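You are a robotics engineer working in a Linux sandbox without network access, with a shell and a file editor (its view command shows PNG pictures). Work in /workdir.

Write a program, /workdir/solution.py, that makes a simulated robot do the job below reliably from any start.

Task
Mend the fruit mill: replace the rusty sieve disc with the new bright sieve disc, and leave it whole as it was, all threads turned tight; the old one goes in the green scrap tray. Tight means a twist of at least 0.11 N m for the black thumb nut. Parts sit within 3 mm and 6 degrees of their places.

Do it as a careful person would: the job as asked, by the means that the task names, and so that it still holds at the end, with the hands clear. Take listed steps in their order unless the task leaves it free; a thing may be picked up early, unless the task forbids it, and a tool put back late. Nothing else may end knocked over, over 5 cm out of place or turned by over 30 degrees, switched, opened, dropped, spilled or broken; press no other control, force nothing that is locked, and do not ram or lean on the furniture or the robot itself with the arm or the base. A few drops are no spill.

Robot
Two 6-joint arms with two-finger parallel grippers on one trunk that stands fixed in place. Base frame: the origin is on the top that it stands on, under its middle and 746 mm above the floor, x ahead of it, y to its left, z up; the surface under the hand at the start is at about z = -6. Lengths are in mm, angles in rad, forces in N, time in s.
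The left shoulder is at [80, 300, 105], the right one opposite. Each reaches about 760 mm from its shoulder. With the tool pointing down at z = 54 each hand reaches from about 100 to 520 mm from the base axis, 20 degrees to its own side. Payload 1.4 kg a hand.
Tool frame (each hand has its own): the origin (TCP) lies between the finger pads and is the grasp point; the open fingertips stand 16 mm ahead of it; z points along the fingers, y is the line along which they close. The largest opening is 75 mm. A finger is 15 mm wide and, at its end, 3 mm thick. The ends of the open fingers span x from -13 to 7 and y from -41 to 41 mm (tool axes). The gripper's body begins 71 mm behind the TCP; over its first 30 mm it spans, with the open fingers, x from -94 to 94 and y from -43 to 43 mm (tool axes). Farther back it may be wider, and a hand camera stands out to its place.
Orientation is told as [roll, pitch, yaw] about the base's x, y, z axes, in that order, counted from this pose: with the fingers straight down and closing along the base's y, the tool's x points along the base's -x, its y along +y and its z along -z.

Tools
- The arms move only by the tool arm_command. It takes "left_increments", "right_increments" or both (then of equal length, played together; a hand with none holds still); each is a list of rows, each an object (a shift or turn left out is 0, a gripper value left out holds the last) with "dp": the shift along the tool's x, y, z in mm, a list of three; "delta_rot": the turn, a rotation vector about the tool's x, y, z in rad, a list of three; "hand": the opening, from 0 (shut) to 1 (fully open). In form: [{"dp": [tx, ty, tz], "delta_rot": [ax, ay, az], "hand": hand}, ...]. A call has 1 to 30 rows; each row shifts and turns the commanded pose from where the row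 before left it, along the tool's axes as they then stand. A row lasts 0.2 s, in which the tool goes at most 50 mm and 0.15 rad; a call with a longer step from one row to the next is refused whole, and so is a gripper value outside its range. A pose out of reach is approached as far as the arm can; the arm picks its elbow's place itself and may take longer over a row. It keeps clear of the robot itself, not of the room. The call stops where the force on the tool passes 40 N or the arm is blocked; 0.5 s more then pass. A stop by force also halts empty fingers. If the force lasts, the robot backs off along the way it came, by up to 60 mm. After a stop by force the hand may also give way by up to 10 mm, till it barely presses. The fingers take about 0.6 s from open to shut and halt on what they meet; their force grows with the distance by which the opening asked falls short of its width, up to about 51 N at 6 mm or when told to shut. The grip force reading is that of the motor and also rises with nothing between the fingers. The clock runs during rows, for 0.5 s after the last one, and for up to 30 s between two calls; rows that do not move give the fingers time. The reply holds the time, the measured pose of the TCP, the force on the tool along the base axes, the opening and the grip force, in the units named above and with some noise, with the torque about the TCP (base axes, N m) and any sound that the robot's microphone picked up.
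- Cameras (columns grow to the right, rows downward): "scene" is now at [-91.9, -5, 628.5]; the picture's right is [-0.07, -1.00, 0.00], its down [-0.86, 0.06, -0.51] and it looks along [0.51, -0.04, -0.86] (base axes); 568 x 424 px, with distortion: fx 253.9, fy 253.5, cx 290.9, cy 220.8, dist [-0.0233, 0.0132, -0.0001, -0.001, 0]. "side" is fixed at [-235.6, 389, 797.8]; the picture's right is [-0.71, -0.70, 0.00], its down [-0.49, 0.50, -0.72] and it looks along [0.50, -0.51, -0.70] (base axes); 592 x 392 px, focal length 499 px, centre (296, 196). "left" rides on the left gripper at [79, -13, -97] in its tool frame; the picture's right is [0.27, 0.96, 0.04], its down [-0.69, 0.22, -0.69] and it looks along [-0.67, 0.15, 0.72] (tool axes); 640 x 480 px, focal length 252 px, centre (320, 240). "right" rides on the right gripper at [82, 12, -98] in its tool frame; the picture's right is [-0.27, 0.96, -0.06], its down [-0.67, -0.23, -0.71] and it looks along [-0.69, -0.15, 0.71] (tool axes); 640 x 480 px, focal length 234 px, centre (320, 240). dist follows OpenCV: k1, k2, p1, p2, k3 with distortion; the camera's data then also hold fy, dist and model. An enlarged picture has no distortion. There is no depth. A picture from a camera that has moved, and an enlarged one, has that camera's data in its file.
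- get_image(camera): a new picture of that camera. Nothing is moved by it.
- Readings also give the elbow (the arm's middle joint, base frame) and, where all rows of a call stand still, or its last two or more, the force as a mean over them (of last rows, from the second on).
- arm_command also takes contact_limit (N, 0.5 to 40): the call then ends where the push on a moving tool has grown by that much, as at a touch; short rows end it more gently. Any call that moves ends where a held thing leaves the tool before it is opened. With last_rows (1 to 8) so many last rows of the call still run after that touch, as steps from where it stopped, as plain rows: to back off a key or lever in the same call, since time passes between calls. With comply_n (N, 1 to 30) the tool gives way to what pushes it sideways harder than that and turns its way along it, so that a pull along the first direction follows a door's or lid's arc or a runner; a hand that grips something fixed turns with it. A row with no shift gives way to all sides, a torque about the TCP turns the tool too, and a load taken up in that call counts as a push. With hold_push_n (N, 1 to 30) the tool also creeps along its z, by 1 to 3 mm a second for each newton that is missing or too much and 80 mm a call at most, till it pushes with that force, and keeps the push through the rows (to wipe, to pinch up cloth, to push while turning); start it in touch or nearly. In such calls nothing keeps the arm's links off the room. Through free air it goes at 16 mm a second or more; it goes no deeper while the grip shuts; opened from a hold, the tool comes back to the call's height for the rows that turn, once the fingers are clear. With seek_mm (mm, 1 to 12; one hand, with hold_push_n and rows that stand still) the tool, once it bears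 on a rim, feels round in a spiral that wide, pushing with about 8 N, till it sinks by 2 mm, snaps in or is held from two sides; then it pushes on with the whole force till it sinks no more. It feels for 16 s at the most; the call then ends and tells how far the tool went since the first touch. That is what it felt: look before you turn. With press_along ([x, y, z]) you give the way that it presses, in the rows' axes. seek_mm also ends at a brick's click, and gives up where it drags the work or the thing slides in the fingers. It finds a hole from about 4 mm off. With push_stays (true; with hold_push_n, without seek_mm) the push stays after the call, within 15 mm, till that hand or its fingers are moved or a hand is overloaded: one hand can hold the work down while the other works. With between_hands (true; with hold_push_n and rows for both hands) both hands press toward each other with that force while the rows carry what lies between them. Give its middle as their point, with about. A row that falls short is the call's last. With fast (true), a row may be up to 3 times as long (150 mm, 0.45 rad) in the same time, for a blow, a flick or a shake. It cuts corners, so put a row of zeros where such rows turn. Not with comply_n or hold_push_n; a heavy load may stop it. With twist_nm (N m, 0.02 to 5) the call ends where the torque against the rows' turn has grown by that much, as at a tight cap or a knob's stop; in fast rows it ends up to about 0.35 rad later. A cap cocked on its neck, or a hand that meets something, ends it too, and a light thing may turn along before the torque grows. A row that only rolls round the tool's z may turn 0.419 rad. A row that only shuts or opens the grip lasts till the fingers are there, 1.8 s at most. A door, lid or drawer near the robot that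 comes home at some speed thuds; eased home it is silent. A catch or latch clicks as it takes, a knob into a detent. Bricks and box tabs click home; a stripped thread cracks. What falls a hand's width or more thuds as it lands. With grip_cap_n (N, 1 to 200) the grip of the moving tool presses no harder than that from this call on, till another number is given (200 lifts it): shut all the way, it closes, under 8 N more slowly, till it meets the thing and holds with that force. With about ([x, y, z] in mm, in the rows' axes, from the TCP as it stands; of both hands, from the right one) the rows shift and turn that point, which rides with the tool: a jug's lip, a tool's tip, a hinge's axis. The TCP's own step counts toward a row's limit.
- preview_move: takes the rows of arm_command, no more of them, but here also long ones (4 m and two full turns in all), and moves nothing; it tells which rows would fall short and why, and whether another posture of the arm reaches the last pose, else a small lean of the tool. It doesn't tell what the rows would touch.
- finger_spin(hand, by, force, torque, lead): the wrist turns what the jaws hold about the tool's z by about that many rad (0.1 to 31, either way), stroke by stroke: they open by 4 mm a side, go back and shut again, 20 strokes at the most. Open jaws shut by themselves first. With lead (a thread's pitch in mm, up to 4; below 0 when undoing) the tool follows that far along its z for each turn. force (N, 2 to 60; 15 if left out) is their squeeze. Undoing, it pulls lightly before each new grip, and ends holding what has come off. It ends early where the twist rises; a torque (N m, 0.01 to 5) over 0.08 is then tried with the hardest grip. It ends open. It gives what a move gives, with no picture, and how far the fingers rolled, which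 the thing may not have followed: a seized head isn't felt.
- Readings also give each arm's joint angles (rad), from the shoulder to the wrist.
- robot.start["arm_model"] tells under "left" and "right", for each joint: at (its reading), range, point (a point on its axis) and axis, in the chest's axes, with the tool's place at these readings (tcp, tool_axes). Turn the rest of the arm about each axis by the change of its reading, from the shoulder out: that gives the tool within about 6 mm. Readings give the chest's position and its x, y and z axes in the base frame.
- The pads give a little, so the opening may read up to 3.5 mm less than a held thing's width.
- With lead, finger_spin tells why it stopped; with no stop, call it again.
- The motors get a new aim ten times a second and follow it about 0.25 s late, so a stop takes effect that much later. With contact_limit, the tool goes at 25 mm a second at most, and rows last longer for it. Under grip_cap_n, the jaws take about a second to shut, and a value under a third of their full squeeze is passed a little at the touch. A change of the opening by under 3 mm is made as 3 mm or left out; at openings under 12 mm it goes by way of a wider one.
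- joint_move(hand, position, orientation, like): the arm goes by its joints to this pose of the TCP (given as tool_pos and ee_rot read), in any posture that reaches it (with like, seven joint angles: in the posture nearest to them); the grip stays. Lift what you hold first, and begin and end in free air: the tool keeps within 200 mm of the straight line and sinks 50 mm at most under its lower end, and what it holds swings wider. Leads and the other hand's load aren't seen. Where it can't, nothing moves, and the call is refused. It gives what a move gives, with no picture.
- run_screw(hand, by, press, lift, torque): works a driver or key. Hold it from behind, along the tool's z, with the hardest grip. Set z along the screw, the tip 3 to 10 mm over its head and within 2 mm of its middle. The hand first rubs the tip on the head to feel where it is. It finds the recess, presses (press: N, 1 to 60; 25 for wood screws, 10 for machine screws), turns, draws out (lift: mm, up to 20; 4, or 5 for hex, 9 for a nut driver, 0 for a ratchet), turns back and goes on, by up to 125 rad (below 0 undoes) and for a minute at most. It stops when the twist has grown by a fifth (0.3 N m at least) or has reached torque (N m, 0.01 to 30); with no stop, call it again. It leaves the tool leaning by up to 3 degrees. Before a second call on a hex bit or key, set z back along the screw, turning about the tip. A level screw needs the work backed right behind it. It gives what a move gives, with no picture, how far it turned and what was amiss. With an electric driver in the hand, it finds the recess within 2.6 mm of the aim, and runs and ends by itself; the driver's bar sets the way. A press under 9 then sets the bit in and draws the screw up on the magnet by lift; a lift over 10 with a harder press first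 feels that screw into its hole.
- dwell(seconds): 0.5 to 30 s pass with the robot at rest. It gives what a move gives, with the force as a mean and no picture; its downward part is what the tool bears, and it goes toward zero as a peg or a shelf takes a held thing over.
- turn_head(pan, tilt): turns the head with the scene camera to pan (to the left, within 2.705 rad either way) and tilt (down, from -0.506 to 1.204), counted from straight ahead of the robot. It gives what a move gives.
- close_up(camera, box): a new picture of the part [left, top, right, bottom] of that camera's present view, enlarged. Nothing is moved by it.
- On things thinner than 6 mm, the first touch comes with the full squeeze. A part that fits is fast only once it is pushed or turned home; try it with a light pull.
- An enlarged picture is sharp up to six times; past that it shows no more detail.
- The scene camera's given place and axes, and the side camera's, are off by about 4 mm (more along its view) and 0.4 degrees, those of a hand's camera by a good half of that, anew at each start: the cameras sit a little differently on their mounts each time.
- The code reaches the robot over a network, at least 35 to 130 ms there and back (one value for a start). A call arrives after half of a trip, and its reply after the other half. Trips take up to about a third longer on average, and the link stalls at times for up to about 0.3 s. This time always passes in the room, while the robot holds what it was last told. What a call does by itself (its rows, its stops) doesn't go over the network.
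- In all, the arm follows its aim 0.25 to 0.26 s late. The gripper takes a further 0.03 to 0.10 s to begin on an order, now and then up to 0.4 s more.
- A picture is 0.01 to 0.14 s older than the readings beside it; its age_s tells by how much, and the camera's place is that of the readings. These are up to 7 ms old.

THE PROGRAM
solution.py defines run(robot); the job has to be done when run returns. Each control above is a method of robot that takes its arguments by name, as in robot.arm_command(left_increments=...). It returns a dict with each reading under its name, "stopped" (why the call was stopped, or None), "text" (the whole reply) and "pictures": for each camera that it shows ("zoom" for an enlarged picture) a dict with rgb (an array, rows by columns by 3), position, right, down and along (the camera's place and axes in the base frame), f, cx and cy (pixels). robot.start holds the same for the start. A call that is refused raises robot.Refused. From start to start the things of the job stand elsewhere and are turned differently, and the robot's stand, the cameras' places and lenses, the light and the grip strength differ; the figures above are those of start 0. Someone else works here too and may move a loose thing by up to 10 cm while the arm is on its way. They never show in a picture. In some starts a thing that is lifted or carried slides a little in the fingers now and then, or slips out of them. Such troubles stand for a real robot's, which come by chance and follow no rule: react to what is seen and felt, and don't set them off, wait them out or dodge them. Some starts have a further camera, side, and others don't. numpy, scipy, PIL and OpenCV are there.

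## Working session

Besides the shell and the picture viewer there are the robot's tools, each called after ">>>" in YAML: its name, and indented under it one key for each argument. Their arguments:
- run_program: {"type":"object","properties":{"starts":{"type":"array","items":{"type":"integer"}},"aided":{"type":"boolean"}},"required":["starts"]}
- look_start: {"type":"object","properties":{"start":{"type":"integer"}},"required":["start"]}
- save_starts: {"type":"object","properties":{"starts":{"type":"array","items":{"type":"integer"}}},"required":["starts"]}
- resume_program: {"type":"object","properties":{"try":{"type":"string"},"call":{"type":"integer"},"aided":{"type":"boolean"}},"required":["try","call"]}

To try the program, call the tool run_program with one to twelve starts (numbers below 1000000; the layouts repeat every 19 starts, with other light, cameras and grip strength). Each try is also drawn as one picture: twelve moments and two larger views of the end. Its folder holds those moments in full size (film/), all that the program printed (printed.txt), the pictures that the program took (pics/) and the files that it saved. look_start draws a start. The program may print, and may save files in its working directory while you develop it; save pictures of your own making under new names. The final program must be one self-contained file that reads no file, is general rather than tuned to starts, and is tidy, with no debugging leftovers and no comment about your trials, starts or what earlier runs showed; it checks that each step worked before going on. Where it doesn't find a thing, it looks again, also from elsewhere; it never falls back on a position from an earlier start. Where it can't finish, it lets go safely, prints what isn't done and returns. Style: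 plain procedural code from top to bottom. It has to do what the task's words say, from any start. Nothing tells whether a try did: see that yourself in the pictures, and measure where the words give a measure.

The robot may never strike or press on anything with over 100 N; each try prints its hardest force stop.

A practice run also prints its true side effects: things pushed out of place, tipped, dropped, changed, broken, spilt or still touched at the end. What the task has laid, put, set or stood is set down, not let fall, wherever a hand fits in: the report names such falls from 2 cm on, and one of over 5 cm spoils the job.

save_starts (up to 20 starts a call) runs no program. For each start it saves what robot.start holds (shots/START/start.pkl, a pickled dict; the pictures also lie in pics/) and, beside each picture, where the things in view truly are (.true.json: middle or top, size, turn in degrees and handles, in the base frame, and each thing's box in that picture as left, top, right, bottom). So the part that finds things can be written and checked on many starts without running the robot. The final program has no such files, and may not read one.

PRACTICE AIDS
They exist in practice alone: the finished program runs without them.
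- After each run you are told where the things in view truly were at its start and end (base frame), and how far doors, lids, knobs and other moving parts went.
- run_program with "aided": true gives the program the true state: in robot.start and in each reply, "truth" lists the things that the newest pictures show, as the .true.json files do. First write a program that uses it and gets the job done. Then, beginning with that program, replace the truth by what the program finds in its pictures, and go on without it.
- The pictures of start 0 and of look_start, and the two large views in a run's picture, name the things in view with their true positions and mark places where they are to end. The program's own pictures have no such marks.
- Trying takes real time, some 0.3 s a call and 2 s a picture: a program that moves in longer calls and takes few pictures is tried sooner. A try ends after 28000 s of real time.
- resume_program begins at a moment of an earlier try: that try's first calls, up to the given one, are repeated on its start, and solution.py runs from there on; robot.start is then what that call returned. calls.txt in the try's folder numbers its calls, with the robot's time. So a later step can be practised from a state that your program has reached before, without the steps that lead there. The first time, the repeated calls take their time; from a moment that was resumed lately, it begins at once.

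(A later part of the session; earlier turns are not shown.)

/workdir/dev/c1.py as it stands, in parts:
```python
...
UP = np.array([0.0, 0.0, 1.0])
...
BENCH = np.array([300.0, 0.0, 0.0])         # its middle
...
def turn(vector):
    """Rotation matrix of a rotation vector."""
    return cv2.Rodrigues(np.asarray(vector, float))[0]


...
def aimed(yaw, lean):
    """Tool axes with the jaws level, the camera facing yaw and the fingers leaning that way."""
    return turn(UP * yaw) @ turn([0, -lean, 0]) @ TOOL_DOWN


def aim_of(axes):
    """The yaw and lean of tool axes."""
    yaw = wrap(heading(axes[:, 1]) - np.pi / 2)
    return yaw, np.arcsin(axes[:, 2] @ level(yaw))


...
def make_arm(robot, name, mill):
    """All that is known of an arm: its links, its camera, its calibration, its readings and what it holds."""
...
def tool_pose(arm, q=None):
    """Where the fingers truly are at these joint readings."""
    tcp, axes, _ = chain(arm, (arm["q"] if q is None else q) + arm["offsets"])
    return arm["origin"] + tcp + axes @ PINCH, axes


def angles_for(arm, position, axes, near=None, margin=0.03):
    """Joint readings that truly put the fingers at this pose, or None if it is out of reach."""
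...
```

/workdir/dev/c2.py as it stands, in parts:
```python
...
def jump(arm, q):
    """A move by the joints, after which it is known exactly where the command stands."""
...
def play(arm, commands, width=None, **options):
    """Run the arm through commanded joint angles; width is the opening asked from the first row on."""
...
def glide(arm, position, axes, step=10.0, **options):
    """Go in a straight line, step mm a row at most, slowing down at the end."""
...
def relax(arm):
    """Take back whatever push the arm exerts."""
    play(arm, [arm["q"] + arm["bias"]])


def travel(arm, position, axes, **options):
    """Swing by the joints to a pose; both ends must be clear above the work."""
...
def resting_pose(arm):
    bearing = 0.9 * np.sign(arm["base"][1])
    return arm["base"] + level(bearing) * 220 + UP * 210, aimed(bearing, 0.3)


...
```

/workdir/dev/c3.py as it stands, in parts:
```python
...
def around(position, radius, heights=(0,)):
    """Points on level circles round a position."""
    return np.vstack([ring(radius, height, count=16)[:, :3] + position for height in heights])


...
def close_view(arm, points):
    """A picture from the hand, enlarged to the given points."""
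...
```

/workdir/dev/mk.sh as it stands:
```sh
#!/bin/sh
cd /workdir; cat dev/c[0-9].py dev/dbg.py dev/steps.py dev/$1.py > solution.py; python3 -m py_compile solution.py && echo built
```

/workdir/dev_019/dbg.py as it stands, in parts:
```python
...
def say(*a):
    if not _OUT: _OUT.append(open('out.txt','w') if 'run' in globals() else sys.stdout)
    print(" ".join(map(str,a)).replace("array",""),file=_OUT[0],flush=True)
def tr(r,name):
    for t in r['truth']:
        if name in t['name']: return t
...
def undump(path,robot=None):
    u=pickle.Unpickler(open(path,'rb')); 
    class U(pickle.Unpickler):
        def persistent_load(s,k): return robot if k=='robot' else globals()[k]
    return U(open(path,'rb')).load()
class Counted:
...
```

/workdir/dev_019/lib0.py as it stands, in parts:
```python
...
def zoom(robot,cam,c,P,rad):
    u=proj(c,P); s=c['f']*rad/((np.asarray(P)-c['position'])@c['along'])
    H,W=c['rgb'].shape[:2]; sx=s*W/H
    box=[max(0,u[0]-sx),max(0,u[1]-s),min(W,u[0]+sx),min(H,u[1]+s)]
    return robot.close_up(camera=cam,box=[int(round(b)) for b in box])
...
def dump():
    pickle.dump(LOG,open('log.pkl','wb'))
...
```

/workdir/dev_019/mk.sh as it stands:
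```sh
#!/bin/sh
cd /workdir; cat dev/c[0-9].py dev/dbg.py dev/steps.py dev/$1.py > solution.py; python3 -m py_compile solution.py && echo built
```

>>> run_program:
  starts: [1025,1024]
  aided: true

```text
start 1025: the program ran to its end; ended at 1087 s after 527 calls; force stops 0; side effects: none; picture: runs/029_start1025/film.png
truly, at the start (base frame, mm): steel fruit mill middle [331.0, 10.0, 59.0], turned -113.0 degrees; bright sieve disc middle [303.0, 320.0, 14.0], turned 0.0 degrees; paddle crank middle [310.0, -41.0, 85.0], turned -113.0 degrees; black thumb nut middle [315.0, -29.0, 117.0], turned -113.0 degrees; rusty sieve disc middle [315.0, -29.0, 39.0], turned -113.0 degrees; scrap top [372.0, -292.0, 0.0], turned -122.0 degrees; green scrap tray middle [372.0, -292.0, 7.0], turned -122.0 degrees; sieve board middle [280.0, 320.0, 1.0], turned -49.0 degrees; fruit mill leaflet middle [639.0, -212.0, 129.0], turned -81.0 degrees
truly, at the end (base frame, mm): steel fruit mill middle [331.0, 9.0, 59.0], turned -112.0 degrees; bright sieve disc middle [315.0, -30.0, 39.0], turned -82.0 degrees; paddle crank middle [310.0, -42.0, 85.0], turned -111.0 degrees; black thumb nut middle [315.0, -30.0, 117.0], turned -43.0 degrees; rusty sieve disc middle [373.0, -293.0, 9.0], turned -156.0 degrees; scrap top [372.0, -292.0, 0.0], turned -122.0 degrees; sieve board middle [280.0, 320.0, 1.0], turned -49.0 degrees; green scrap tray middle [372.0, -292.0, 7.0], turned -122.0 degrees
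The mill is mended; its nut was turned tight with about 0.27 N m.

start 1024: the program ran to its end; ended at 1084 s after 513 calls; force stops 0; side effects: none; picture: runs/029_start1024/film.png
truly, at the start (base frame, mm): steel fruit mill middle [309.0, 80.0, 61.0], turned -114.0 degrees; bright sieve disc middle [443.0, 285.0, 16.0], turned 31.0 degrees; paddle crank middle [286.0, 30.0, 86.0], turned -114.0 degrees; black thumb nut middle [292.0, 42.0, 119.0], turned 106.0 degrees; rusty sieve disc middle [292.0, 42.0, 41.0], turned -114.0 degrees; scrap top [300.0, -267.0, 2.0], turned -120.0 degrees; sieve board middle [435.0, 305.0, 2.0], turned -121.0 degrees; green scrap tray middle [300.0, -267.0, 9.0], turned -120.0 degrees; fruit mill leaflet middle [570.0, -269.0, 130.0], turned -94.0 degrees
truly, at the end (base frame, mm): steel fruit mill middle [309.0, 80.0, 61.0], turned -114.0 degrees; bright sieve disc middle [292.0, 42.0, 41.0], turned -104.0 degrees; paddle crank middle [286.0, 30.0, 86.0], turned -115.0 degrees; black thumb nut middle [291.0, 41.0, 119.0], turned -6.0 degrees; rusty sieve disc middle [300.0, -272.0, 11.0], turned -165.0 degrees; scrap top [300.0, -267.0, 2.0], turned -120.0 degrees; green scrap tray middle [300.0, -267.0, 9.0], turned -120.0 degrees; sieve board middle [435.0, 305.0, 2.0], turned -121.0 degrees; fruit mill leaflet middle [570.0, -269.0, 130.0], turned -94.0 degrees
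Trouble: the right arm was stopped: stopped in row 10 (right hand): the held thing left the tool; the commanded pose is now the measured one.
The mill is mended; its nut was turned tight with about 0.23 N m.
```

```bash
cd /workdir && ls runs/028_start1025/film; ls runs/028_start1025/pics | grep png | tr '\n' ' ' | cut -c1-700; cat > dev/e16.py <<'E'
def run(robot):
    s=robot.start
    for k in('tool_pos','ee_rot','wrist_force','ft_torque','gripper_width'): print(k,s['right_'+k],end=' ')
    r=robot.get_image(camera='scene'); robot.get_image(camera='right')
    print([(n,t['centre'],t['yaw'],t['tilt']) if t else (n,None) for n in('steel','rusty') for t in [tr(r,n)]])
E
dev/mk.sh e16; grep -A22 "== scrap" runs/029_start1025/out.txt | cut -c1-200
```

```text
00_0s.png
01_34s.png
02_76s.png
03_119s.png
04_190s.png
05_264s.png
06_418s.png
07_586s.png
08_725s.png
09_851s.png
10_1053s.png
11_1214s.png
000_left.png 000_right.png 000_scene.png 000_side.png 003_scene.png 004_zoom.png 007_zoom.png 009_zoom.png 011_zoom.png 014_zoom.png 016_zoom.png 018_zoom.png 021_zoom.png 025_zoom.png 028_zoom.png 030_zoom.png 032_zoom.png 035_zoom.png 037_zoom.png 039_zoom.png 042_zoom.png 045_scene.png 048_zoom.png 052_zoom.png 057_zoom.png 061_zoom.png 065_zoom.png 074_zoom.png 088_zoom.png 092_scene.png 095_zoom.png 099_zoom.png 100_zoom.png 113_zoom.png 122_zoom.png 132_zoom.png 141_zoom.png 152_zoom.png 162_zoom.png 171_zoom.png 180_zoom.png 189_zoom.png 199_zoom.png 210_zoom.png 220_zoom.png 231_zoom.png 241_zoom.png 246_zoom.png 247_zoom.png 251_zoom.png 263_zoom.png 269_zoom.png 272_zoom.png 273_zo
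built
== scrap 244 506.7
tray 0.8662333 [ 368. -292.   14.]
   mill (161, 88) [ 0.65  0.2  -1.02]
   settled 0 [-0.12  0.37 -0.37] [-0. -4. -4.  1.  0. -0.] 5
   mill (132, 84) [ 0.15 -0.29  0.5 ]
   sight#254 rusty disc span5 (122, 137, 0) (([-0.01,  0.06,  0.03]), ([ 0.1,  0. , -0. ]))
   on post [-0.01  0.06  0.03]
   settled 1 [-0.05 -0.08 -0.39] [ 0. -4.  4. -5.  1. -1.] -8
  shut rusty disc t532.9 p[314.35 -29.25  47.77] lag[ 0 -6  6 -8  0 -3] F[0.5, 1.1, 0.0] T[-0.03, 0.03, -0.03] w19.8 g53.9
   up 78 [ -0.91  -0.35 -10.19]
   up 98 [-0.83 -0.26 -9.3 ]
   up 118 [-1.06 -0.53 -8.79]
   up 139 [-0.98 -0.05 -8.7 ]
   up 151 [-1.13 -0.47 -8.55]
   up 154 [-0.78 -1.31 -6.96]
   sight#265 rusty disc span10 (105, 114, 0) (([ 0.5 ,  0.21, -0.16]), ([-0., -0.,  0.]))
   held [ 2.95 -0.03  8.91] 0.367 0.0
   mill (84, 47) [ 0.55 -0.49  0.31]
   sight#270 rusty disc span10 (107, 112, 0) (([ 0.33, -0.16, -4.1 ]), ([ 0. , -0.8,  0. ]))
   held [ 4.12 -0.08 12.58] 0.351 0.0
   settled 0 [-1.24  0.37 -0.64] [-1. -4. -4. -1. -1. -1.] 2
   down 6.0 [-0.29 -0.32  2.57]
   down 12.0 [-0.45 -0.31  2.56]
```

>>> resume_program:
  try: "028_start1025"
  call: 274
  aided: true

```text
start 1025: the program ran to its end; ended at 559 s after 2 calls; force stops 0; side effects: fm rusty is still touched; fm crank is still touched; picture: runs/030_start1025/film.png
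truly, at the start (base frame, mm): steel fruit mill middle [331.0, 10.0, 59.0], turned -113.0 degrees; bright sieve disc middle [303.0, 320.0, 14.0], turned 0.0 degrees; paddle crank middle [310.0, -41.0, 85.0], turned -113.0 degrees; black thumb nut middle [315.0, -29.0, 117.0], turned -113.0 degrees; rusty sieve disc middle [315.0, -29.0, 39.0], turned -113.0 degrees; scrap top [372.0, -292.0, 0.0], turned -122.0 degrees; green scrap tray middle [372.0, -292.0, 7.0], turned -122.0 degrees; sieve board middle [280.0, 320.0, 1.0], turned -49.0 degrees; fruit mill leaflet middle [639.0, -212.0, 129.0], turned -81.0 degrees
truly, at the end (base frame, mm): steel fruit mill middle [331.0, 8.0, 59.0], turned -112.0 degrees; bright sieve disc middle [141.0, 96.0, 5.0], turned -56.0 degrees; paddle crank middle [214.0, 488.0, 207.0], turned 50.0 degrees; black thumb nut middle [131.0, -18.0, 3.0], turned -90.0 degrees; rusty sieve disc middle [315.0, -30.0, 39.0], turned -112.0 degrees; scrap top [372.0, -292.0, 0.0], turned -122.0 degrees; green scrap tray middle [372.0, -292.0, 7.0], turned -122.0 degrees; sieve board middle [280.0, 320.0, 1.0], turned -49.0 degrees; fruit mill leaflet middle [639.0, -212.0, 129.0], turned -81.0 degrees
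tool_pos [311.5, -31.9, 53.4] ee_rot [0.011, -0.384, 0.867] wrist_force [-0.1, 0.2, -0.2] ft_torque [-0.05, -0.11, 0.0] gripper_width 19.8 [('steel', [331.0, 8.0, 59.0], -112.0, 0), ('rusty', [315.0, -30.0, 39.0], -112.0, 0)]
```

>>> resume_program:
  try: "028_start1025"
  call: 276
  aided: true

```text
start 1025: the program ran to its end; ended at 564 s after 2 calls; force stops 0; side effects: fm rusty is still touched; fm crank is still touched; picture: runs/031_start1025/film.png
truly, at the start (base frame, mm): steel fruit mill middle [331.0, 10.0, 59.0], turned -113.0 degrees; bright sieve disc middle [303.0, 320.0, 14.0], turned 0.0 degrees; paddle crank middle [310.0, -41.0, 85.0], turned -113.0 degrees; black thumb nut middle [315.0, -29.0, 117.0], turned -113.0 degrees; rusty sieve disc middle [315.0, -29.0, 39.0], turned -113.0 degrees; scrap top [372.0, -292.0, 0.0], turned -122.0 degrees; green scrap tray middle [372.0, -292.0, 7.0], turned -122.0 degrees; sieve board middle [280.0, 320.0, 1.0], turned -49.0 degrees; fruit mill leaflet middle [639.0, -212.0, 129.0], turned -81.0 degrees
truly, at the end (base frame, mm): steel fruit mill middle [331.0, 8.0, 59.0], turned -112.0 degrees; bright sieve disc middle [141.0, 96.0, 5.0], turned -56.0 degrees; paddle crank middle [214.0, 488.0, 207.0], turned 50.0 degrees; black thumb nut middle [131.0, -18.0, 3.0], turned -90.0 degrees; rusty sieve disc middle [315.0, -31.0, 76.0], turned -110.0 degrees; scrap top [372.0, -292.0, 0.0], turned -122.0 degrees; sieve board middle [280.0, 320.0, 1.0], turned -49.0 degrees; green scrap tray middle [372.0, -292.0, 7.0], turned -122.0 degrees; fruit mill leaflet middle [639.0, -212.0, 129.0], turned -81.0 degrees
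tool_pos [311.1, -32.5, 97.2] ee_rot [0.01, -0.365, 0.867] wrist_force [0.5, 0.2, -2.5] ft_torque [0.0, 0.0, -0.02] gripper_width 19.4 [('steel', [331.0, 8.0, 59.0], -112.0, 0), ('rusty', [315.0, -31.0, 76.0], -110.0, 0)]
```

>>> resume_program:
  try: "028_start1025"
  call: 280
  aided: true

```text
start 1025: the program ran to its end; ended at 575 s after 2 calls; force stops 0; side effects: fm rusty is still touched; fm crank is still touched; picture: runs/032_start1025/film.png
truly, at the start (base frame, mm): steel fruit mill middle [331.0, 10.0, 59.0], turned -113.0 degrees; bright sieve disc middle [303.0, 320.0, 14.0], turned 0.0 degrees; paddle crank middle [310.0, -41.0, 85.0], turned -113.0 degrees; black thumb nut middle [315.0, -29.0, 117.0], turned -113.0 degrees; rusty sieve disc middle [315.0, -29.0, 39.0], turned -113.0 degrees; scrap top [372.0, -292.0, 0.0], turned -122.0 degrees; green scrap tray middle [372.0, -292.0, 7.0], turned -122.0 degrees; sieve board middle [280.0, 320.0, 1.0], turned -49.0 degrees; fruit mill leaflet middle [639.0, -212.0, 129.0], turned -81.0 degrees
truly, at the end (base frame, mm): steel fruit mill middle [331.0, 8.0, 59.0], turned -112.0 degrees; bright sieve disc middle [141.0, 96.0, 5.0], turned -56.0 degrees; paddle crank middle [214.0, 488.0, 207.0], turned 50.0 degrees; black thumb nut middle [131.0, -18.0, 3.0], turned -90.0 degrees; rusty sieve disc middle [315.0, -30.0, 127.0], turned -111.0 degrees; scrap top [372.0, -292.0, 0.0], turned -122.0 degrees; sieve board middle [280.0, 320.0, 1.0], turned -49.0 degrees; green scrap tray middle [372.0, -292.0, 7.0], turned -122.0 degrees; fruit mill leaflet middle [639.0, -212.0, 129.0], turned -81.0 degrees
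tool_pos [312.1, -31.6, 141.5] ee_rot [0.008, -0.372, 0.869] wrist_force [-0.7, -1.0, -3.4] ft_torque [0.06, -0.05, -0.02] gripper_width 19.8 [('steel', [331.0, 8.0, 59.0], -112.0, 0), ('rusty', [315.0, -30.0, 127.0], -111.0, 1)]
```

```bash
cd /workdir && cat > dev/t27.py <<'E'
import re,glob,numpy as np
rows=[]
for f in sorted(glob.glob('/workdir/runs/02[0-9]_*/out.txt')):
    cur=None
    for l in open(f):
        m=re.match(r'\s+shut (\w+).* p\[(.*?)\]',l)
        if m: p=np.array(m.group(2).split(),float); cur=[m.group(1),p,[],[],f.split('/')[3]]; rows.append(cur)
        m=re.match(r'\s+up (\d+) \[(.*?)\]',l)
        if m and cur: v=np.array(m.group(2).split(),float); cur[2].append(round(-v[2],1)); cur[3].append(round(np.hypot(*v[:2]),1))
out=[]
for n,p,L,S,f in rows:
    if not L: continue
    side=300 if n=='crank' else -300 if n!='nut' else 300*np.sign(p[1])
    out.append((n,int(np.hypot(p[0]-80,p[1]-side)),[float(x) for x in L],float(max(S)),f))
for o in sorted(out):
    if o[0]!='nut': print(*o)
print([(o[1],max(o[2])) for o in sorted(out) if o[0]=='nut'])
E
python3 dev/t27.py
```

```text
crank 297 [3.5, 2.3, 1.0] 2.7 025_start313
crank 301 [4.6, 3.7, 1.3] 3.0 020_start9
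crank 311 [2.4, 0.4, -0.4] 1.1 020_start3
crank 313 [2.1, 0.9, 0.6] 1.2 025_start307
crank 318 [3.5, 0.8, -0.1] 2.8 021_start98
crank 329 [4.6, 0.6, -0.0] 1.4 021_start112
crank 331 [3.4, 0.6, 0.4] 1.4 020_start1
crank 331 [4.8, -0.2, -0.2] 2.1 020_start11
crank 337 [5.0, 2.7, 0.3] 0.9 025_start305
crank 340 [2.7, 0.6, -1.1] 1.2 020_start14
crank 341 [4.5, 4.0, 2.3] 3.3 021_start106
crank 343 [4.3, 0.2, 0.7] 2.2 021_start109
crank 344 [0.3, -0.6, -0.7] 1.7 026_start13
crank 344 [3.5, 1.5, -0.6] 1.2 029_start1024
crank 346 [2.1, 0.6, -0.2] 2.8 025_start310
crank 354 [4.0, 0.4, 0.4] 0.7 026_start17
crank 355 [0.5, -0.4, -2.0] 1.6 025_start308
crank 367 [2.0, 1.8, -0.2] 1.1 021_start107
crank 378 [0.4, -1.5, -1.4] 2.5 021_start105
crank 379 [-0.2, -2.0, -2.0] 2.3 020_start7
crank 379 [3.9, -0.9, -0.5] 1.1 021_start108
crank 382 [-1.4, -1.1, -1.4] 1.3 025_start311
crank 384 [1.8, -0.8, -1.1] 1.4 021_start102
crank 392 [-1.9, -1.7, -2.6] 1.6 025_start306
crank 401 [1.9, -1.1, -2.6] 3.3 025_start309
crank 401 [2.5, -1.1, -2.4] 3.2 020_start5
crank 405 [-1.5, -1.3, -1.7] 3.4 027_start18
crank 406 [-1.7, -0.8, -0.6] 1.9 029_start1025
crank 412 [-1.6, -3.2, -4.8] 1.6 021_start113
crank 416 [-2.3, -2.1, -3.4] 2.7 021_start111
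crank 434 [-1.3, -0.8, -1.8] 1.9 025_start312
crank 449 [-1.6, -1.6, -2.2] 2.6 021_start110
crank 450 [-3.8, -3.5, -5.5] 1.6 027_start15
crank 519 [-2.1, -4.0, -0.9] 2.9 020_start0
crank 522 [-2.4, -3.3, 1.6] 3.7 025_start304
rusty 291 [5.8, 4.5, 5.3, 2.7] 1.4 021_start106
rusty 300 [5.7, 5.1, 6.2, 6.0] 1.0 020_start11
rusty 305 [7.8, 7.5, 8.3, 7.2, 5.7] 1.0 020_start14
rusty 312 [5.7, 4.8, 7.8, 5.3, 5.7] 1.0 021_start102
rusty 314 [4.4, 5.6, 6.6, 3.6] 0.9 025_start304
rusty 314 [6.8, 6.5, 6.1, 6.4, 8.3, 6.2, 5.7] 2.6 021_start109
rusty 315 [6.9, 8.4, 7.7, 6.1, 4.0] 1.5 021_start107
rusty 316 [6.5, 6.7, 6.6, 5.5, 5.8] 1.1 020_start0
rusty 318 [5.9, 6.1, 7.3, 6.1, 5.9] 1.4 020_start7
rusty 322 [6.3, 7.7, 7.0, 4.8, 7.6, 5.3] 1.9 025_start306
rusty 323 [6.7, 8.4, 7.5, 6.0, 6.4, 6.6, 6.3, 6.3, 5.5] 2.0 021_start108
rusty 331 [7.3, 8.6, 9.2, 7.2, 5.8] 1.1 025_start311
rusty 334 [7.3, 7.7, 8.8, 7.7, 6.4, 7.5] 1.8 025_start312
rusty 344 [8.6, 9.0, 7.9, 5.0, 7.7, 6.7] 2.2 025_start305
rusty 347 [7.4, 8.2, 6.2, 7.1, 7.7, 7.8] 1.8 026_start13
rusty 347 [8.9, 6.6, 7.4, 5.3, 5.2] 0.9 021_start113
rusty 348 [10.1, 10.0, 9.4, 6.9, 6.8, 5.2] 1.6 027_start18
rusty 353 [7.4, 7.2, 6.1, 5.2, 7.8, 5.5] 2.2 020_start5
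rusty 355 [8.5, 8.4, 8.9, 7.1, 5.0] 0.9 025_start309
rusty 356 [8.8, 8.9, 7.1, 6.6, 5.1] 1.6 027_start15
rusty 357 [7.3, 7.1, 7.8, 4.8, 7.5, 5.1] 1.2 020_start1
rusty 358 [10.2, 9.3, 8.8, 8.7, 8.6, 7.0] 1.5 029_start1025
rusty 365 [8.8, 9.8, 10.3, 8.7, 5.4] 1.2 021_start111
rusty 370 [7.8, 7.9, 9.3, 7.5, 4.5, 4.8] 1.1 021_start105
rusty 372 [8.7, 8.4, 9.0, 9.0, 9.8, 8.7, 7.6, 7.7, 6.6, 6.5, 6.3, 6.1, 2.0] 1.1 021_start110
rusty 379 [8.2, 10.3, 9.9, 7.8, 5.5] 1.7 020_start3
rusty 383 [8.2, 9.1, 8.0, 7.6, 5.1] 1.5 021_start98
rusty 385 [9.7, 9.1, 8.8, 9.6, 7.1, 7.1] 1.3 025_start313
rusty 386 [8.7, 8.9, 8.7, 8.7, 6.7, 4.8] 0.9 020_start9
rusty 389 [8.3, 10.2, 12.5, 7.5, 5.2, 2.3] 1.7 029_start1024
rusty 394 [7.6, 10.1, 7.2, 6.9, 5.3] 2.2 025_start307
rusty 397 [9.2, 8.7, 6.7, 4.7, 5.0] 2.0 025_start308
rusty 400 [8.4, 11.2, 11.3, 7.4, 4.5] 1.2 021_start112
rusty 408 [7.0, 9.8, 10.4, 6.4, 3.1] 0.8 026_start17
rusty 416 [8.3, 10.6, 8.2, 3.8, 1.9] 1.9 025_start310
[(292, 1.8), (299, 2.1), (301, -0.9), (302, 0.2), (305, 0.7), (311, -0.5), (312, -0.1), (313, -0.5), (313, 1.0), (314, 0.6), (315, 1.5), (318, -1.3), (319, 1.4), (325, 1.0), (331, 0.2), (331, 1.9), (334, 1.3), (344, 1.5), (345, 1.5), (347, 1.3), (348, 2.2), (353, -1.8), (354, 0.0)]
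```

```bash
cd /workdir && cat dev/e11.py; cat > dev/e17.py <<'E'
_run=run; _draw_off=draw_off
class Done(Exception): pass
def draw_off(arm):
    name=arm['holds']['name'].split()[0]
    dump(arm,f'ck_{name}.pkl'); print('checkpoint',name,arm['robot'].n-1)
    if name=='rusty': raise Done()
    _draw_off(arm)
def run(robot):
    robot=Counted(robot)
    with suppress(Done): _run(robot)
E
dev/mk.sh e17
```

```text
def run(robot): run_steps(robot,STEPS)
built
```

>>> run_program:
  starts: [1025,6]
  aided: true

```text
start 1025: the program ran to its end; ended at 522 s after 253 calls; force stops 0; side effects: fm rusty is still touched; fm crank is still touched; picture: runs/033_start1025/film.png
truly, at the start (base frame, mm): steel fruit mill middle [331.0, 10.0, 59.0], turned -113.0 degrees; bright sieve disc middle [303.0, 320.0, 14.0], turned 0.0 degrees; paddle crank middle [310.0, -41.0, 85.0], turned -113.0 degrees; black thumb nut middle [315.0, -29.0, 117.0], turned -113.0 degrees; rusty sieve disc middle [315.0, -29.0, 39.0], turned -113.0 degrees; scrap top [372.0, -292.0, 0.0], turned -122.0 degrees; green scrap tray middle [372.0, -292.0, 7.0], turned -122.0 degrees; sieve board middle [280.0, 320.0, 1.0], turned -49.0 degrees; fruit mill leaflet middle [639.0, -212.0, 129.0], turned -81.0 degrees
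truly, at the end (base frame, mm): steel fruit mill middle [331.0, 9.0, 59.0], turned -112.0 degrees; bright sieve disc middle [142.0, 96.0, 5.0], turned -55.0 degrees; paddle crank middle [212.0, 486.0, 206.0], turned 53.0 degrees; black thumb nut middle [132.0, -9.0, 3.0], turned -93.0 degrees; rusty sieve disc middle [315.0, -29.0, 39.0], turned -112.0 degrees; scrap top [372.0, -292.0, 0.0], turned -122.0 degrees; green scrap tray middle [372.0, -292.0, 7.0], turned -122.0 degrees; sieve board middle [280.0, 320.0, 1.0], turned -49.0 degrees; fruit mill leaflet middle [639.0, -212.0, 129.0], turned -81.0 degrees
checkpoint nut 202
checkpoint crank 232
checkpoint rusty 252

start 6: the program ran to its end; ended at 489 s after 233 calls; force stops 0; side effects: fm rusty is still touched; fm crank is still touched; picture: runs/033_start6/film.png
truly, at the start (base frame, mm): steel fruit mill middle [289.0, 66.0, 57.0], turned -34.0 degrees; bright sieve disc middle [239.0, 374.0, 12.0], turned -165.0 degrees; paddle crank middle [335.0, 35.0, 82.0], turned -34.0 degrees; black thumb nut middle [324.0, 42.0, 115.0], turned 127.0 degrees; rusty sieve disc middle [324.0, 42.0, 37.0], turned -34.0 degrees; scrap top [327.0, -235.0, -2.0], turned -76.0 degrees; green scrap tray middle [327.0, -235.0, 5.0], turned -76.0 degrees; sieve board middle [235.0, 365.0, -2.0], turned -120.0 degrees; fruit mill leaflet middle [608.0, -147.0, 126.0], turned -84.0 degrees
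truly, at the end (base frame, mm): steel fruit mill middle [289.0, 66.0, 57.0], turned -34.0 degrees; bright sieve disc middle [153.0, -69.0, 3.0], turned 50.0 degrees; paddle crank middle [210.0, 491.0, 206.0], turned 52.0 degrees; black thumb nut middle [379.0, 306.0, 1.0], turned -25.0 degrees; rusty sieve disc middle [325.0, 42.0, 37.0], turned -34.0 degrees; scrap top [327.0, -235.0, -2.0], turned -76.0 degrees; sieve board middle [235.0, 365.0, -2.0], turned -120.0 degrees; green scrap tray middle [327.0, -235.0, 5.0], turned -76.0 degrees; fruit mill leaflet middle [608.0, -147.0, 126.0], turned -84.0 degrees
checkpoint nut 179
checkpoint crank 211
checkpoint rusty 232
```

```bash
cd /workdir && cat > dev/e18.py <<'E'
def tt(robot):
    r=robot.get_image(camera='scene'); return [(t['centre'],t['tilt']) if t else None for n in('steel','rusty') for t in [tr(r,n)]]
def run(robot):
    robot=Counted(robot); arm=undump(CK,robot); mill=arm['mill']
    p,R=tool_pose(arm)
    for tilt in (0,0.04,-0.03,0.08,-0.06):
        A=R@turn([0,-tilt,0]); say('tilt',tilt,aim_of(A)[1]-aim_of(R)[1])
        for h in range(12,66,8):
            glide(arm,p+UP*h,A,4,shake=1.0)
            x,X=tool_pose(arm); say(h,x-p-UP*h,'lean',round(aim_of(X)[1]-aim_of(R)[1],3),arm['reply']['right_wrist_force'],arm['reply']['right_ft_torque'],tt(robot) if x[2]-p[2]-h<-10 else '')
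            if x[2]-p[2]-h<-17: break
        for h in (20,5,-4): glide(arm,p+UP*h,R,4,shake=1.5)
        relax(arm); say('back',tool_pose(arm)[0]-p,tt(robot))
E
(echo "CK='/workdir/runs/033_start1025/ck_rusty.pkl'"; cat dev/e18.py) > dev/e18a.py; dev/mk.sh e18a
```

```text
built
```

>>> resume_program:
  try: "033_start1025"
  call: 252
  aided: true

```text
start 1025: the program ran to its end; ended at 615 s after 60 calls; force stops 0; side effects: fm crank is still touched; picture: runs/034_start1025/film.png
truly, at the start (base frame, mm): steel fruit mill middle [331.0, 10.0, 59.0], turned -113.0 degrees; bright sieve disc middle [303.0, 320.0, 14.0], turned 0.0 degrees; paddle crank middle [310.0, -41.0, 85.0], turned -113.0 degrees; black thumb nut middle [315.0, -29.0, 117.0], turned -113.0 degrees; rusty sieve disc middle [315.0, -29.0, 39.0], turned -113.0 degrees; scrap top [372.0, -292.0, 0.0], turned -122.0 degrees; green scrap tray middle [372.0, -292.0, 7.0], turned -122.0 degrees; sieve board middle [280.0, 320.0, 1.0], turned -49.0 degrees; fruit mill leaflet middle [639.0, -212.0, 129.0], turned -81.0 degrees
truly, at the end (base frame, mm): steel fruit mill middle [331.0, 9.0, 59.0], turned -112.0 degrees; bright sieve disc middle [142.0, 96.0, 5.0], turned -55.0 degrees; paddle crank middle [212.0, 486.0, 206.0], turned 53.0 degrees; black thumb nut middle [132.0, -9.0, 3.0], turned -93.0 degrees; rusty sieve disc middle [315.0, -29.0, 39.0], turned -112.0 degrees; scrap top [372.0, -292.0, 0.0], turned -122.0 degrees; green scrap tray middle [372.0, -292.0, 7.0], turned -122.0 degrees; sieve board middle [280.0, 320.0, 1.0], turned -49.0 degrees; fruit mill leaflet middle [639.0, -212.0, 129.0], turned -81.0 degrees
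```

```bash
cd /workdir && cat runs/034_start1025/out.txt | cut -c1-200
```

```text
tilt 0 0.0
12 [-0.11 -0.5  -5.3 ] lean -0.008 [-0.1, 0.1, -2.1] [0.04, -0.09, 0.0] 
20 [-0.77 -0.38 -6.59] lean -0.012 [1.7, 1.4, -1.4] [0.0, -0.02, -0.01] 
28 [-0.34 -0.15 -6.29] lean -0.015 [1.0, 0.9, -1.5] [0.04, -0.04, -0.02] 
36 [-0.69 -0.41 -7.29] lean -0.017 [0.5, 0.2, -1.7] [0.02, -0.02, 0.0] 
44 [-1.23 -0.73 -7.49] lean -0.016 [0.4, -0.5, -2.4] [0.03, -0.01, -0.05] 
52 [-0.61  0.35 -6.18] lean -0.01 [1.9, 1.1, -1.3] [0.05, -0.01, 0.0] 
60 [-0.06  0.2  -5.38] lean -0.01 [0.6, 1.9, -1.9] [0.04, -0.05, -0.01] 
back [-0.07 -0.78  0.2 ] [([331.0, 9.0, 59.0], 0), ([315.0, -29.0, 39.0], 0)]
tilt 0.04 0.040000000000000036
12 [ 0.83 -0.27 -1.09] lean 0.035 [0.4, 1.9, -0.1] [-0.05, 0.0, -0.01] 
20 [-0.91 -0.92 -6.5 ] lean 0.031 [0.1, 0.2, -3.1] [0.08, -0.03, -0.03] 
28 [-0.09 -0.66 -5.8 ] lean 0.03 [-0.1, 0.7, -2.9] [0.04, -0.07, -0.04] 
36 [ 0.07 -0.71 -5.49] lean 0.03 [1.4, 1.1, -1.6] [0.01, -0.04, 0.0] 
44 [-0.25 -0.07 -5.68] lean 0.03 [0.7, 0.5, -2.1] [0.01, 0.0, 0.01] 
52 [-0.7  -1.31 -5.49] lean 0.03 [-2.1, -1.5, -2.7] [0.06, -0.04, -0.01] 
60 [-0.86 -1.37 -5.89] lean 0.028 [-1.9, -1.3, -3.1] [0.03, -0.04, 0.01] 
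back [-0.37 -0.27  0.2 ] [([331.0, 9.0, 59.0], 0), ([315.0, -29.0, 39.0], 0)]
tilt -0.03 -0.030000000000000027
12 [0.12 0.52 4.01] lean -0.01 [-3.7, -4.5, -1.4] [0.07, -0.04, 0.0] 
20 [0.23 0.12 3.12] lean -0.017 [-0.1, -0.2, -0.7] [0.01, -0.01, 0.01] 
28 [-1.16 -0.98 -0.49] lean -0.026 [-1.7, -2.3, -2.0] [0.04, -0.04, 0.0] 
36 [ 0.52  0.31 -0.77] lean -0.022 [-1.8, -1.2, -1.9] [0.06, -0.04, 0.0] 
44 [-0.29 -0.5  -2.68] lean -0.031 [-2.0, -0.9, -2.7] [0.05, -0.04, -0.04] 
52 [-1.24 -0.58 -5.07] lean -0.036 [-1.3, -0.8, -2.6] [0.05, -0.01, -0.01] 
60 [-0.68 -0.43 -3.57] lean -0.035 [-0.5, -1.2, -3.2] [0.07, -0.01, -0.02] 
back [-0.96 -0.25  2.59] [([331.0, 9.0, 59.0], 0), ([315.0, -29.0, 39.0], 0)]
tilt 0.08 0.08000000000000002
12 [-1.1  -1.08 -0.59] lean 0.068 [2.6, 2.3, 0.0] [-0.04, 0.05, 0.0] 
20 [-1.98 -1.75 -5.4 ] lean 0.073 [0.4, -0.1, -3.3] [0.02, -0.06, -0.02] 
28 [-1.35 -1.72 -5.89] lean 0.07 [-0.3, 0.5, -3.2] [0.03, -0.05, -0.03] 
36 [-0.41 -0.98 -5.78] lean 0.068 [0.5, -0.1, -3.0] [0.02, -0.08, -0.04] 
44 [-1.18 -1.64 -6.59] lean 0.065 [-1.0, -0.6, -4.1] [0.06, -0.05, -0.02] 
52 [-0.28 -0.56 -4.97] lean 0.07 [0.6, 0.4, -1.9] [0.02, -0.06, 0.01] 
60 [-0.76 -1.13 -6.28] lean 0.066 [1.2, 0.2, -3.0] [0.04, -0.08, -0.03] 
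back [-0.83  0.07  2.3 ] [([331.0, 9.0, 59.0], 0), ([315.0, -29.0, 39.0], 0)]
tilt -0.06 -0.06000000000000005
12 [-1.14 -1.22  3.51] lean -0.041 [-4.6, -4.1, -2.4] [0.04, -0.02, -0.05] 
20 [-0.19 -0.02  4.63] lean -0.044 [-4.0, -2.1, -1.0] [0.05, -0.03, -0.02] 
28 [-0.42  0.04  0.83] lean -0.046 [-0.8, -0.6, -2.4] [0.04, -0.05, -0.02] 
36 [-0.73 -0.34  0.64] lean -0.052 [-2.2, -2.5, -2.5] [0.04, -0.07, 0.01] 
44 [-0.56  0.62  0.14] lean -0.052 [-1.0, -0.5, -0.7] [0.03, -0.02, 0.0] 
52 [-1.35 -0.69 -1.06] lean -0.059 [-2.5, -2.8, -2.5] [0.05, -0.04, 0.02] 
60 [-1.18 -0.22 -2.66] lean -0.059 [-2.0, -3.0, -3.6] [0.05, -0.05, 0.02] 
back [-1.71 -0.02  0.99] [([331.0, 9.0, 59.0], 0), ([315.0, -29.0, 39.0], 0)]
```

```bash
cd /workdir && dev/mk.sh e16; python3 - <<'E'
import cv2,glob,numpy as np,json
F=sorted(glob.glob('/workdir/runs/028_start1025/pics/*zoom.png'))
T=[(json.load(open(f[:-4]+'.json')).get('time_s') or json.load(open(f[:-4]+'.json')).get('time'),f.split('/')[-1]) for f in F]
print(json.load(open(F[0][:-4]+'.json')).keys()); print(T[44:66])
E
```

```text
built
dict_keys(['position', 'right', 'down', 'along', 'f', 'cx', 'cy', 'age_s'])
[(None, '269_zoom.png'), (None, '272_zoom.png'), (None, '273_zoom.png'), (None, '288_zoom.png'), (None, '291_zoom.png'), (None, '292_zoom.png'), (None, '301_zoom.png'), (None, '302_zoom.png'), (None, '307_zoom.png'), (None, '310_zoom.png'), (None, '313_zoom.png'), (None, '314_zoom.png'), (None, '338_zoom.png'), (None, '341_zoom.png'), (None, '347_zoom.png'), (None, '350_zoom.png'), (None, '353_zoom.png'), (None, '357_zoom.png'), (None, '358_zoom.png'), (None, '368_zoom.png'), (None, '369_zoom.png'), (None, '373_zoom.png')]
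```

>>> resume_program:
  try: "028_start1025"
  call: 284
  aided: true

```text
start 1025: the program ran to its end; ended at 586 s after 2 calls; force stops 0; side effects: fm rusty is still touched; fm crank is still touched; picture: runs/035_start1025/film.png
truly, at the start (base frame, mm): steel fruit mill middle [331.0, 10.0, 59.0], turned -113.0 degrees; bright sieve disc middle [303.0, 320.0, 14.0], turned 0.0 degrees; paddle crank middle [310.0, -41.0, 85.0], turned -113.0 degrees; black thumb nut middle [315.0, -29.0, 117.0], turned -113.0 degrees; rusty sieve disc middle [315.0, -29.0, 39.0], turned -113.0 degrees; scrap top [372.0, -292.0, 0.0], turned -122.0 degrees; green scrap tray middle [372.0, -292.0, 7.0], turned -122.0 degrees; sieve board middle [280.0, 320.0, 1.0], turned -49.0 degrees; fruit mill leaflet middle [639.0, -212.0, 129.0], turned -81.0 degrees
truly, at the end (base frame, mm): steel fruit mill middle [331.0, 8.0, 59.0], turned -112.0 degrees; bright sieve disc middle [141.0, 96.0, 5.0], turned -56.0 degrees; paddle crank middle [214.0, 488.0, 207.0], turned 50.0 degrees; black thumb nut middle [131.0, -18.0, 3.0], turned -90.0 degrees; rusty sieve disc middle [313.0, -33.0, 142.0], turned -111.0 degrees; scrap top [372.0, -292.0, 0.0], turned -122.0 degrees; sieve board middle [280.0, 320.0, 1.0], turned -49.0 degrees; green scrap tray middle [372.0, -292.0, 7.0], turned -122.0 degrees; fruit mill leaflet middle [639.0, -212.0, 129.0], turned -81.0 degrees
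tool_pos [309.5, -33.5, 155.8] ee_rot [0.01, -0.353, 0.871] wrist_force [-1.4, -2.0, -4.2] ft_torque [0.02, 0.0, 0.0] gripper_width 19.8 [('steel', [331.0, 8.0, 59.0], -112.0, 0), ('rusty', [313.0, -33.0, 142.0], -111.0, 2)]
```

View /workdir/runs/028_start1025/film/07_586s.png

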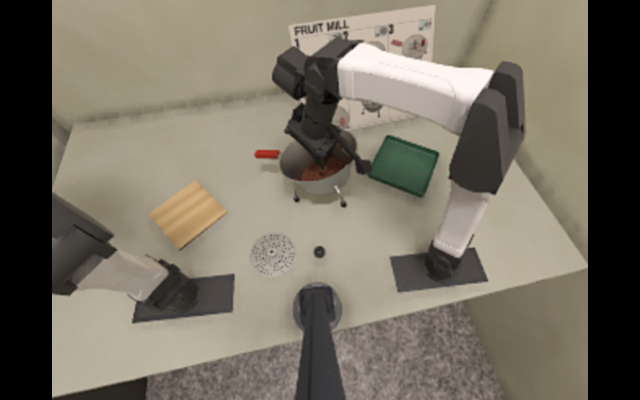

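```bash
cd /workdir && sed -n 287,345p runs/028_start1025/calls.txt | awk '{printf "%s %s %s; ", $1,$2,substr($4,1,5)}'; python3 - <<'E'
import cv2,glob,numpy as np,json
F=sorted(glob.glob('/workdir/runs/028_start1025/pics/*zoom.png'))
C=[int(l.split()[0]) for l in open('/workdir/runs/028_start1025/calls.txt') if 'close_up' in l]
print(len(F),len(C))
ims=[]
for c,f in zip(C,F):
    if 267<=c and len(ims)<12:
        im=cv2.resize(cv2.imread(f),(400,300)); cv2.putText(im,f"{c} {np.round(json.load(open(f[:-4]+'.json'))['position'])}",(3,16),0,0.55,(0,255,255),2); ims.append(im)
cv2.imwrite('dev/z.png',np.vstack([np.hstack(ims[i:i+4]) for i in range(0,12,4)]))
E
```

```text
287 591.5 arm_c; 288 592.2 arm_c; 289 593.2 arm_c; 290 595.4 arm_c; 291 598.1 arm_c; 292 598.9 joint; 293 599.0 close; 294 602.2 arm_c; 295 603.0 joint; 296 603.0 close; 297 603.9 arm_c; 298 604.6 arm_c; 299 605.4 arm_c; 300 606.8 arm_c; 301 607.6 joint; 302 607.6 close; 303 610.5 arm_c; 304 611.3 joint; 305 611.4 close; 306 614.2 arm_c; 307 614.9 joint; 308 615.0 close; 309 617.5 arm_c; 310 620.6 arm_c; 311 620.7 close; 312 620.8 close; 313 625.4 arm_c; 314 628.6 arm_c; 315 629.6 arm_c; 316 632.2 arm_c; 317 634.8 arm_c; 318 637.3 arm_c; 319 639.9 arm_c; 320 641.5 arm_c; 321 643.1 arm_c; 322 643.1 close; 323 643.2 close; 324 645.3 arm_c; 325 648.0 arm_c; 326 648.8 joint; 327 648.9 close; 328 652.5 arm_c; 329 655.7 arm_c; 330 657.2 arm_c; 331 659.2 arm_c; 332 661.4 arm_c; 333 663.2 arm_c; 334 665.1 arm_c; 335 665.2 close; 336 666.0 arm_c; 337 667.0 arm_c; 338 669.5 arm_c; 339 669.6 close; 340 672.6 arm_c; 341 675.6 arm_c; 342 681.6 arm_c; 343 682.4 joint; 344 682.4 close; 345 684.2 arm_c; 111 111
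```

View /workdir/dev/z.png

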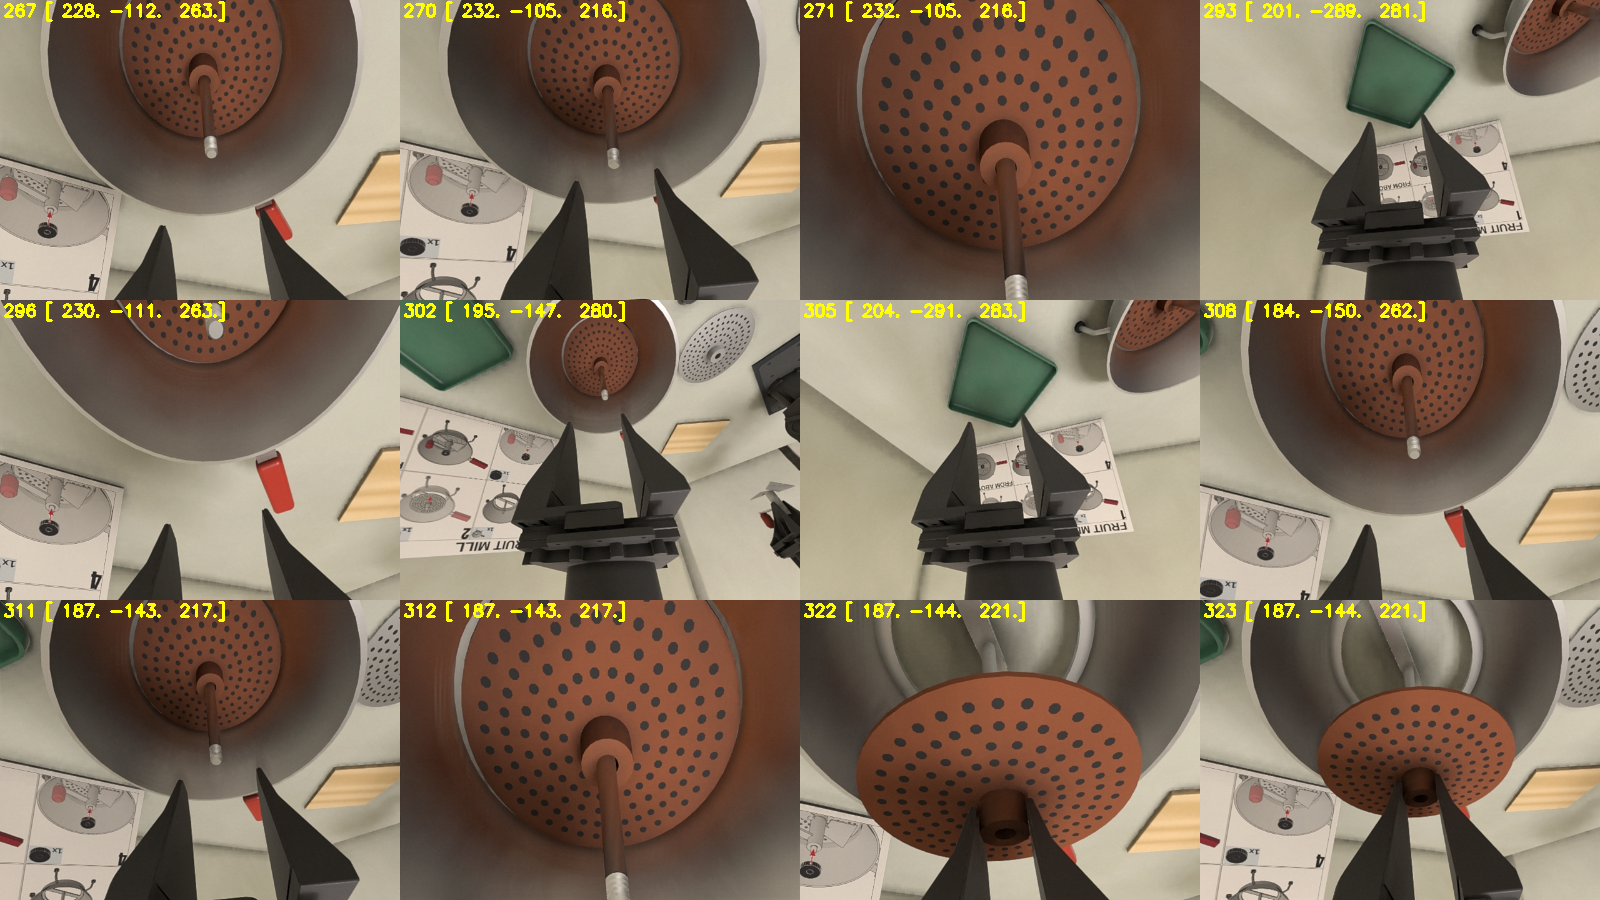

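```bash
cd /workdir && cat > dev/e19.py <<'E'
def run(robot):
    robot=Counted(robot); mill=dict(position=BENCH,handle=0.0,lost=False)
    L,R=[make_arm(robot,n,mill) for n in('left','right')]
    for a in(L,R): jump(a,angles_for(a,*resting_pose(a)))
    V=[]
    P=np.array([250,-120,200.])
    travel(L,np.array([250,150,330.]),aimed(-1.57,0.6))
    for yaw in(0,1.57,-1.0,2.6):
        travel(R,P,aimed(yaw,0),width=46); play(R,[R['command']]*4)
        p,A=tool_pose(R)
        v=close_view(L,around(p,110,(-10,220))); V.append((v,p,A))
    dump(V,'V.pkl')
E
dev/mk.sh e19
```

```text
built
```

>>> run_program:
  starts: [10]
  aided: true

```text
start 10: the program crashed; ended at 3 s after 2 calls; force stops 0; side effects: none; picture: runs/036_start10/film.png
truly, at the start (base frame, mm): steel fruit mill middle [315.0, 32.0, 58.0], turned -106.0 degrees; bright sieve disc middle [342.0, 329.0, 13.0], turned -178.0 degrees; paddle crank middle [300.0, -21.0, 83.0], turned -106.0 degrees; black thumb nut middle [304.0, -8.0, 118.0], turned -132.0 degrees; rusty sieve disc middle [304.0, -8.0, 38.0], turned -106.0 degrees; scrap top [362.0, -238.0, -1.0], turned -88.0 degrees; sieve board middle [342.0, 308.0, -1.0], turned -88.0 degrees; green scrap tray middle [362.0, -238.0, 6.0], turned -88.0 degrees; fruit mill leaflet middle [615.0, -246.0, 127.0], turned -81.0 degrees
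truly, at the end (base frame, mm): steel fruit mill middle [315.0, 32.0, 58.0], turned -106.0 degrees; bright sieve disc middle [342.0, 329.0, 13.0], turned -178.0 degrees; paddle crank middle [300.0, -21.0, 83.0], turned -106.0 degrees; black thumb nut middle [304.0, -8.0, 118.0], turned -132.0 degrees; rusty sieve disc middle [304.0, -8.0, 38.0], turned -106.0 degrees; scrap top [362.0, -238.0, -1.0], turned -88.0 degrees; sieve board middle [342.0, 308.0, -1.0], turned -88.0 degrees; green scrap tray middle [362.0, -238.0, 6.0], turned -88.0 degrees
Traceback (most recent call last):
  File "solution.py", line 1738, in run
    travel(L,np.array([250,150,330.]),aimed(-1.57,0.6))
    ~~~~~~^^^^^^^^^^^^^^^^^^^^^^^^^^^^^^^^^^^^^^^^^^^^^
  File "solution.py", line 437, in travel
    raise Trouble(f"the {arm['name']} hand cannot reach {np.round(position)}")
<run_path>.Trouble: the left hand cannot reach [250. 150. 330.]
```

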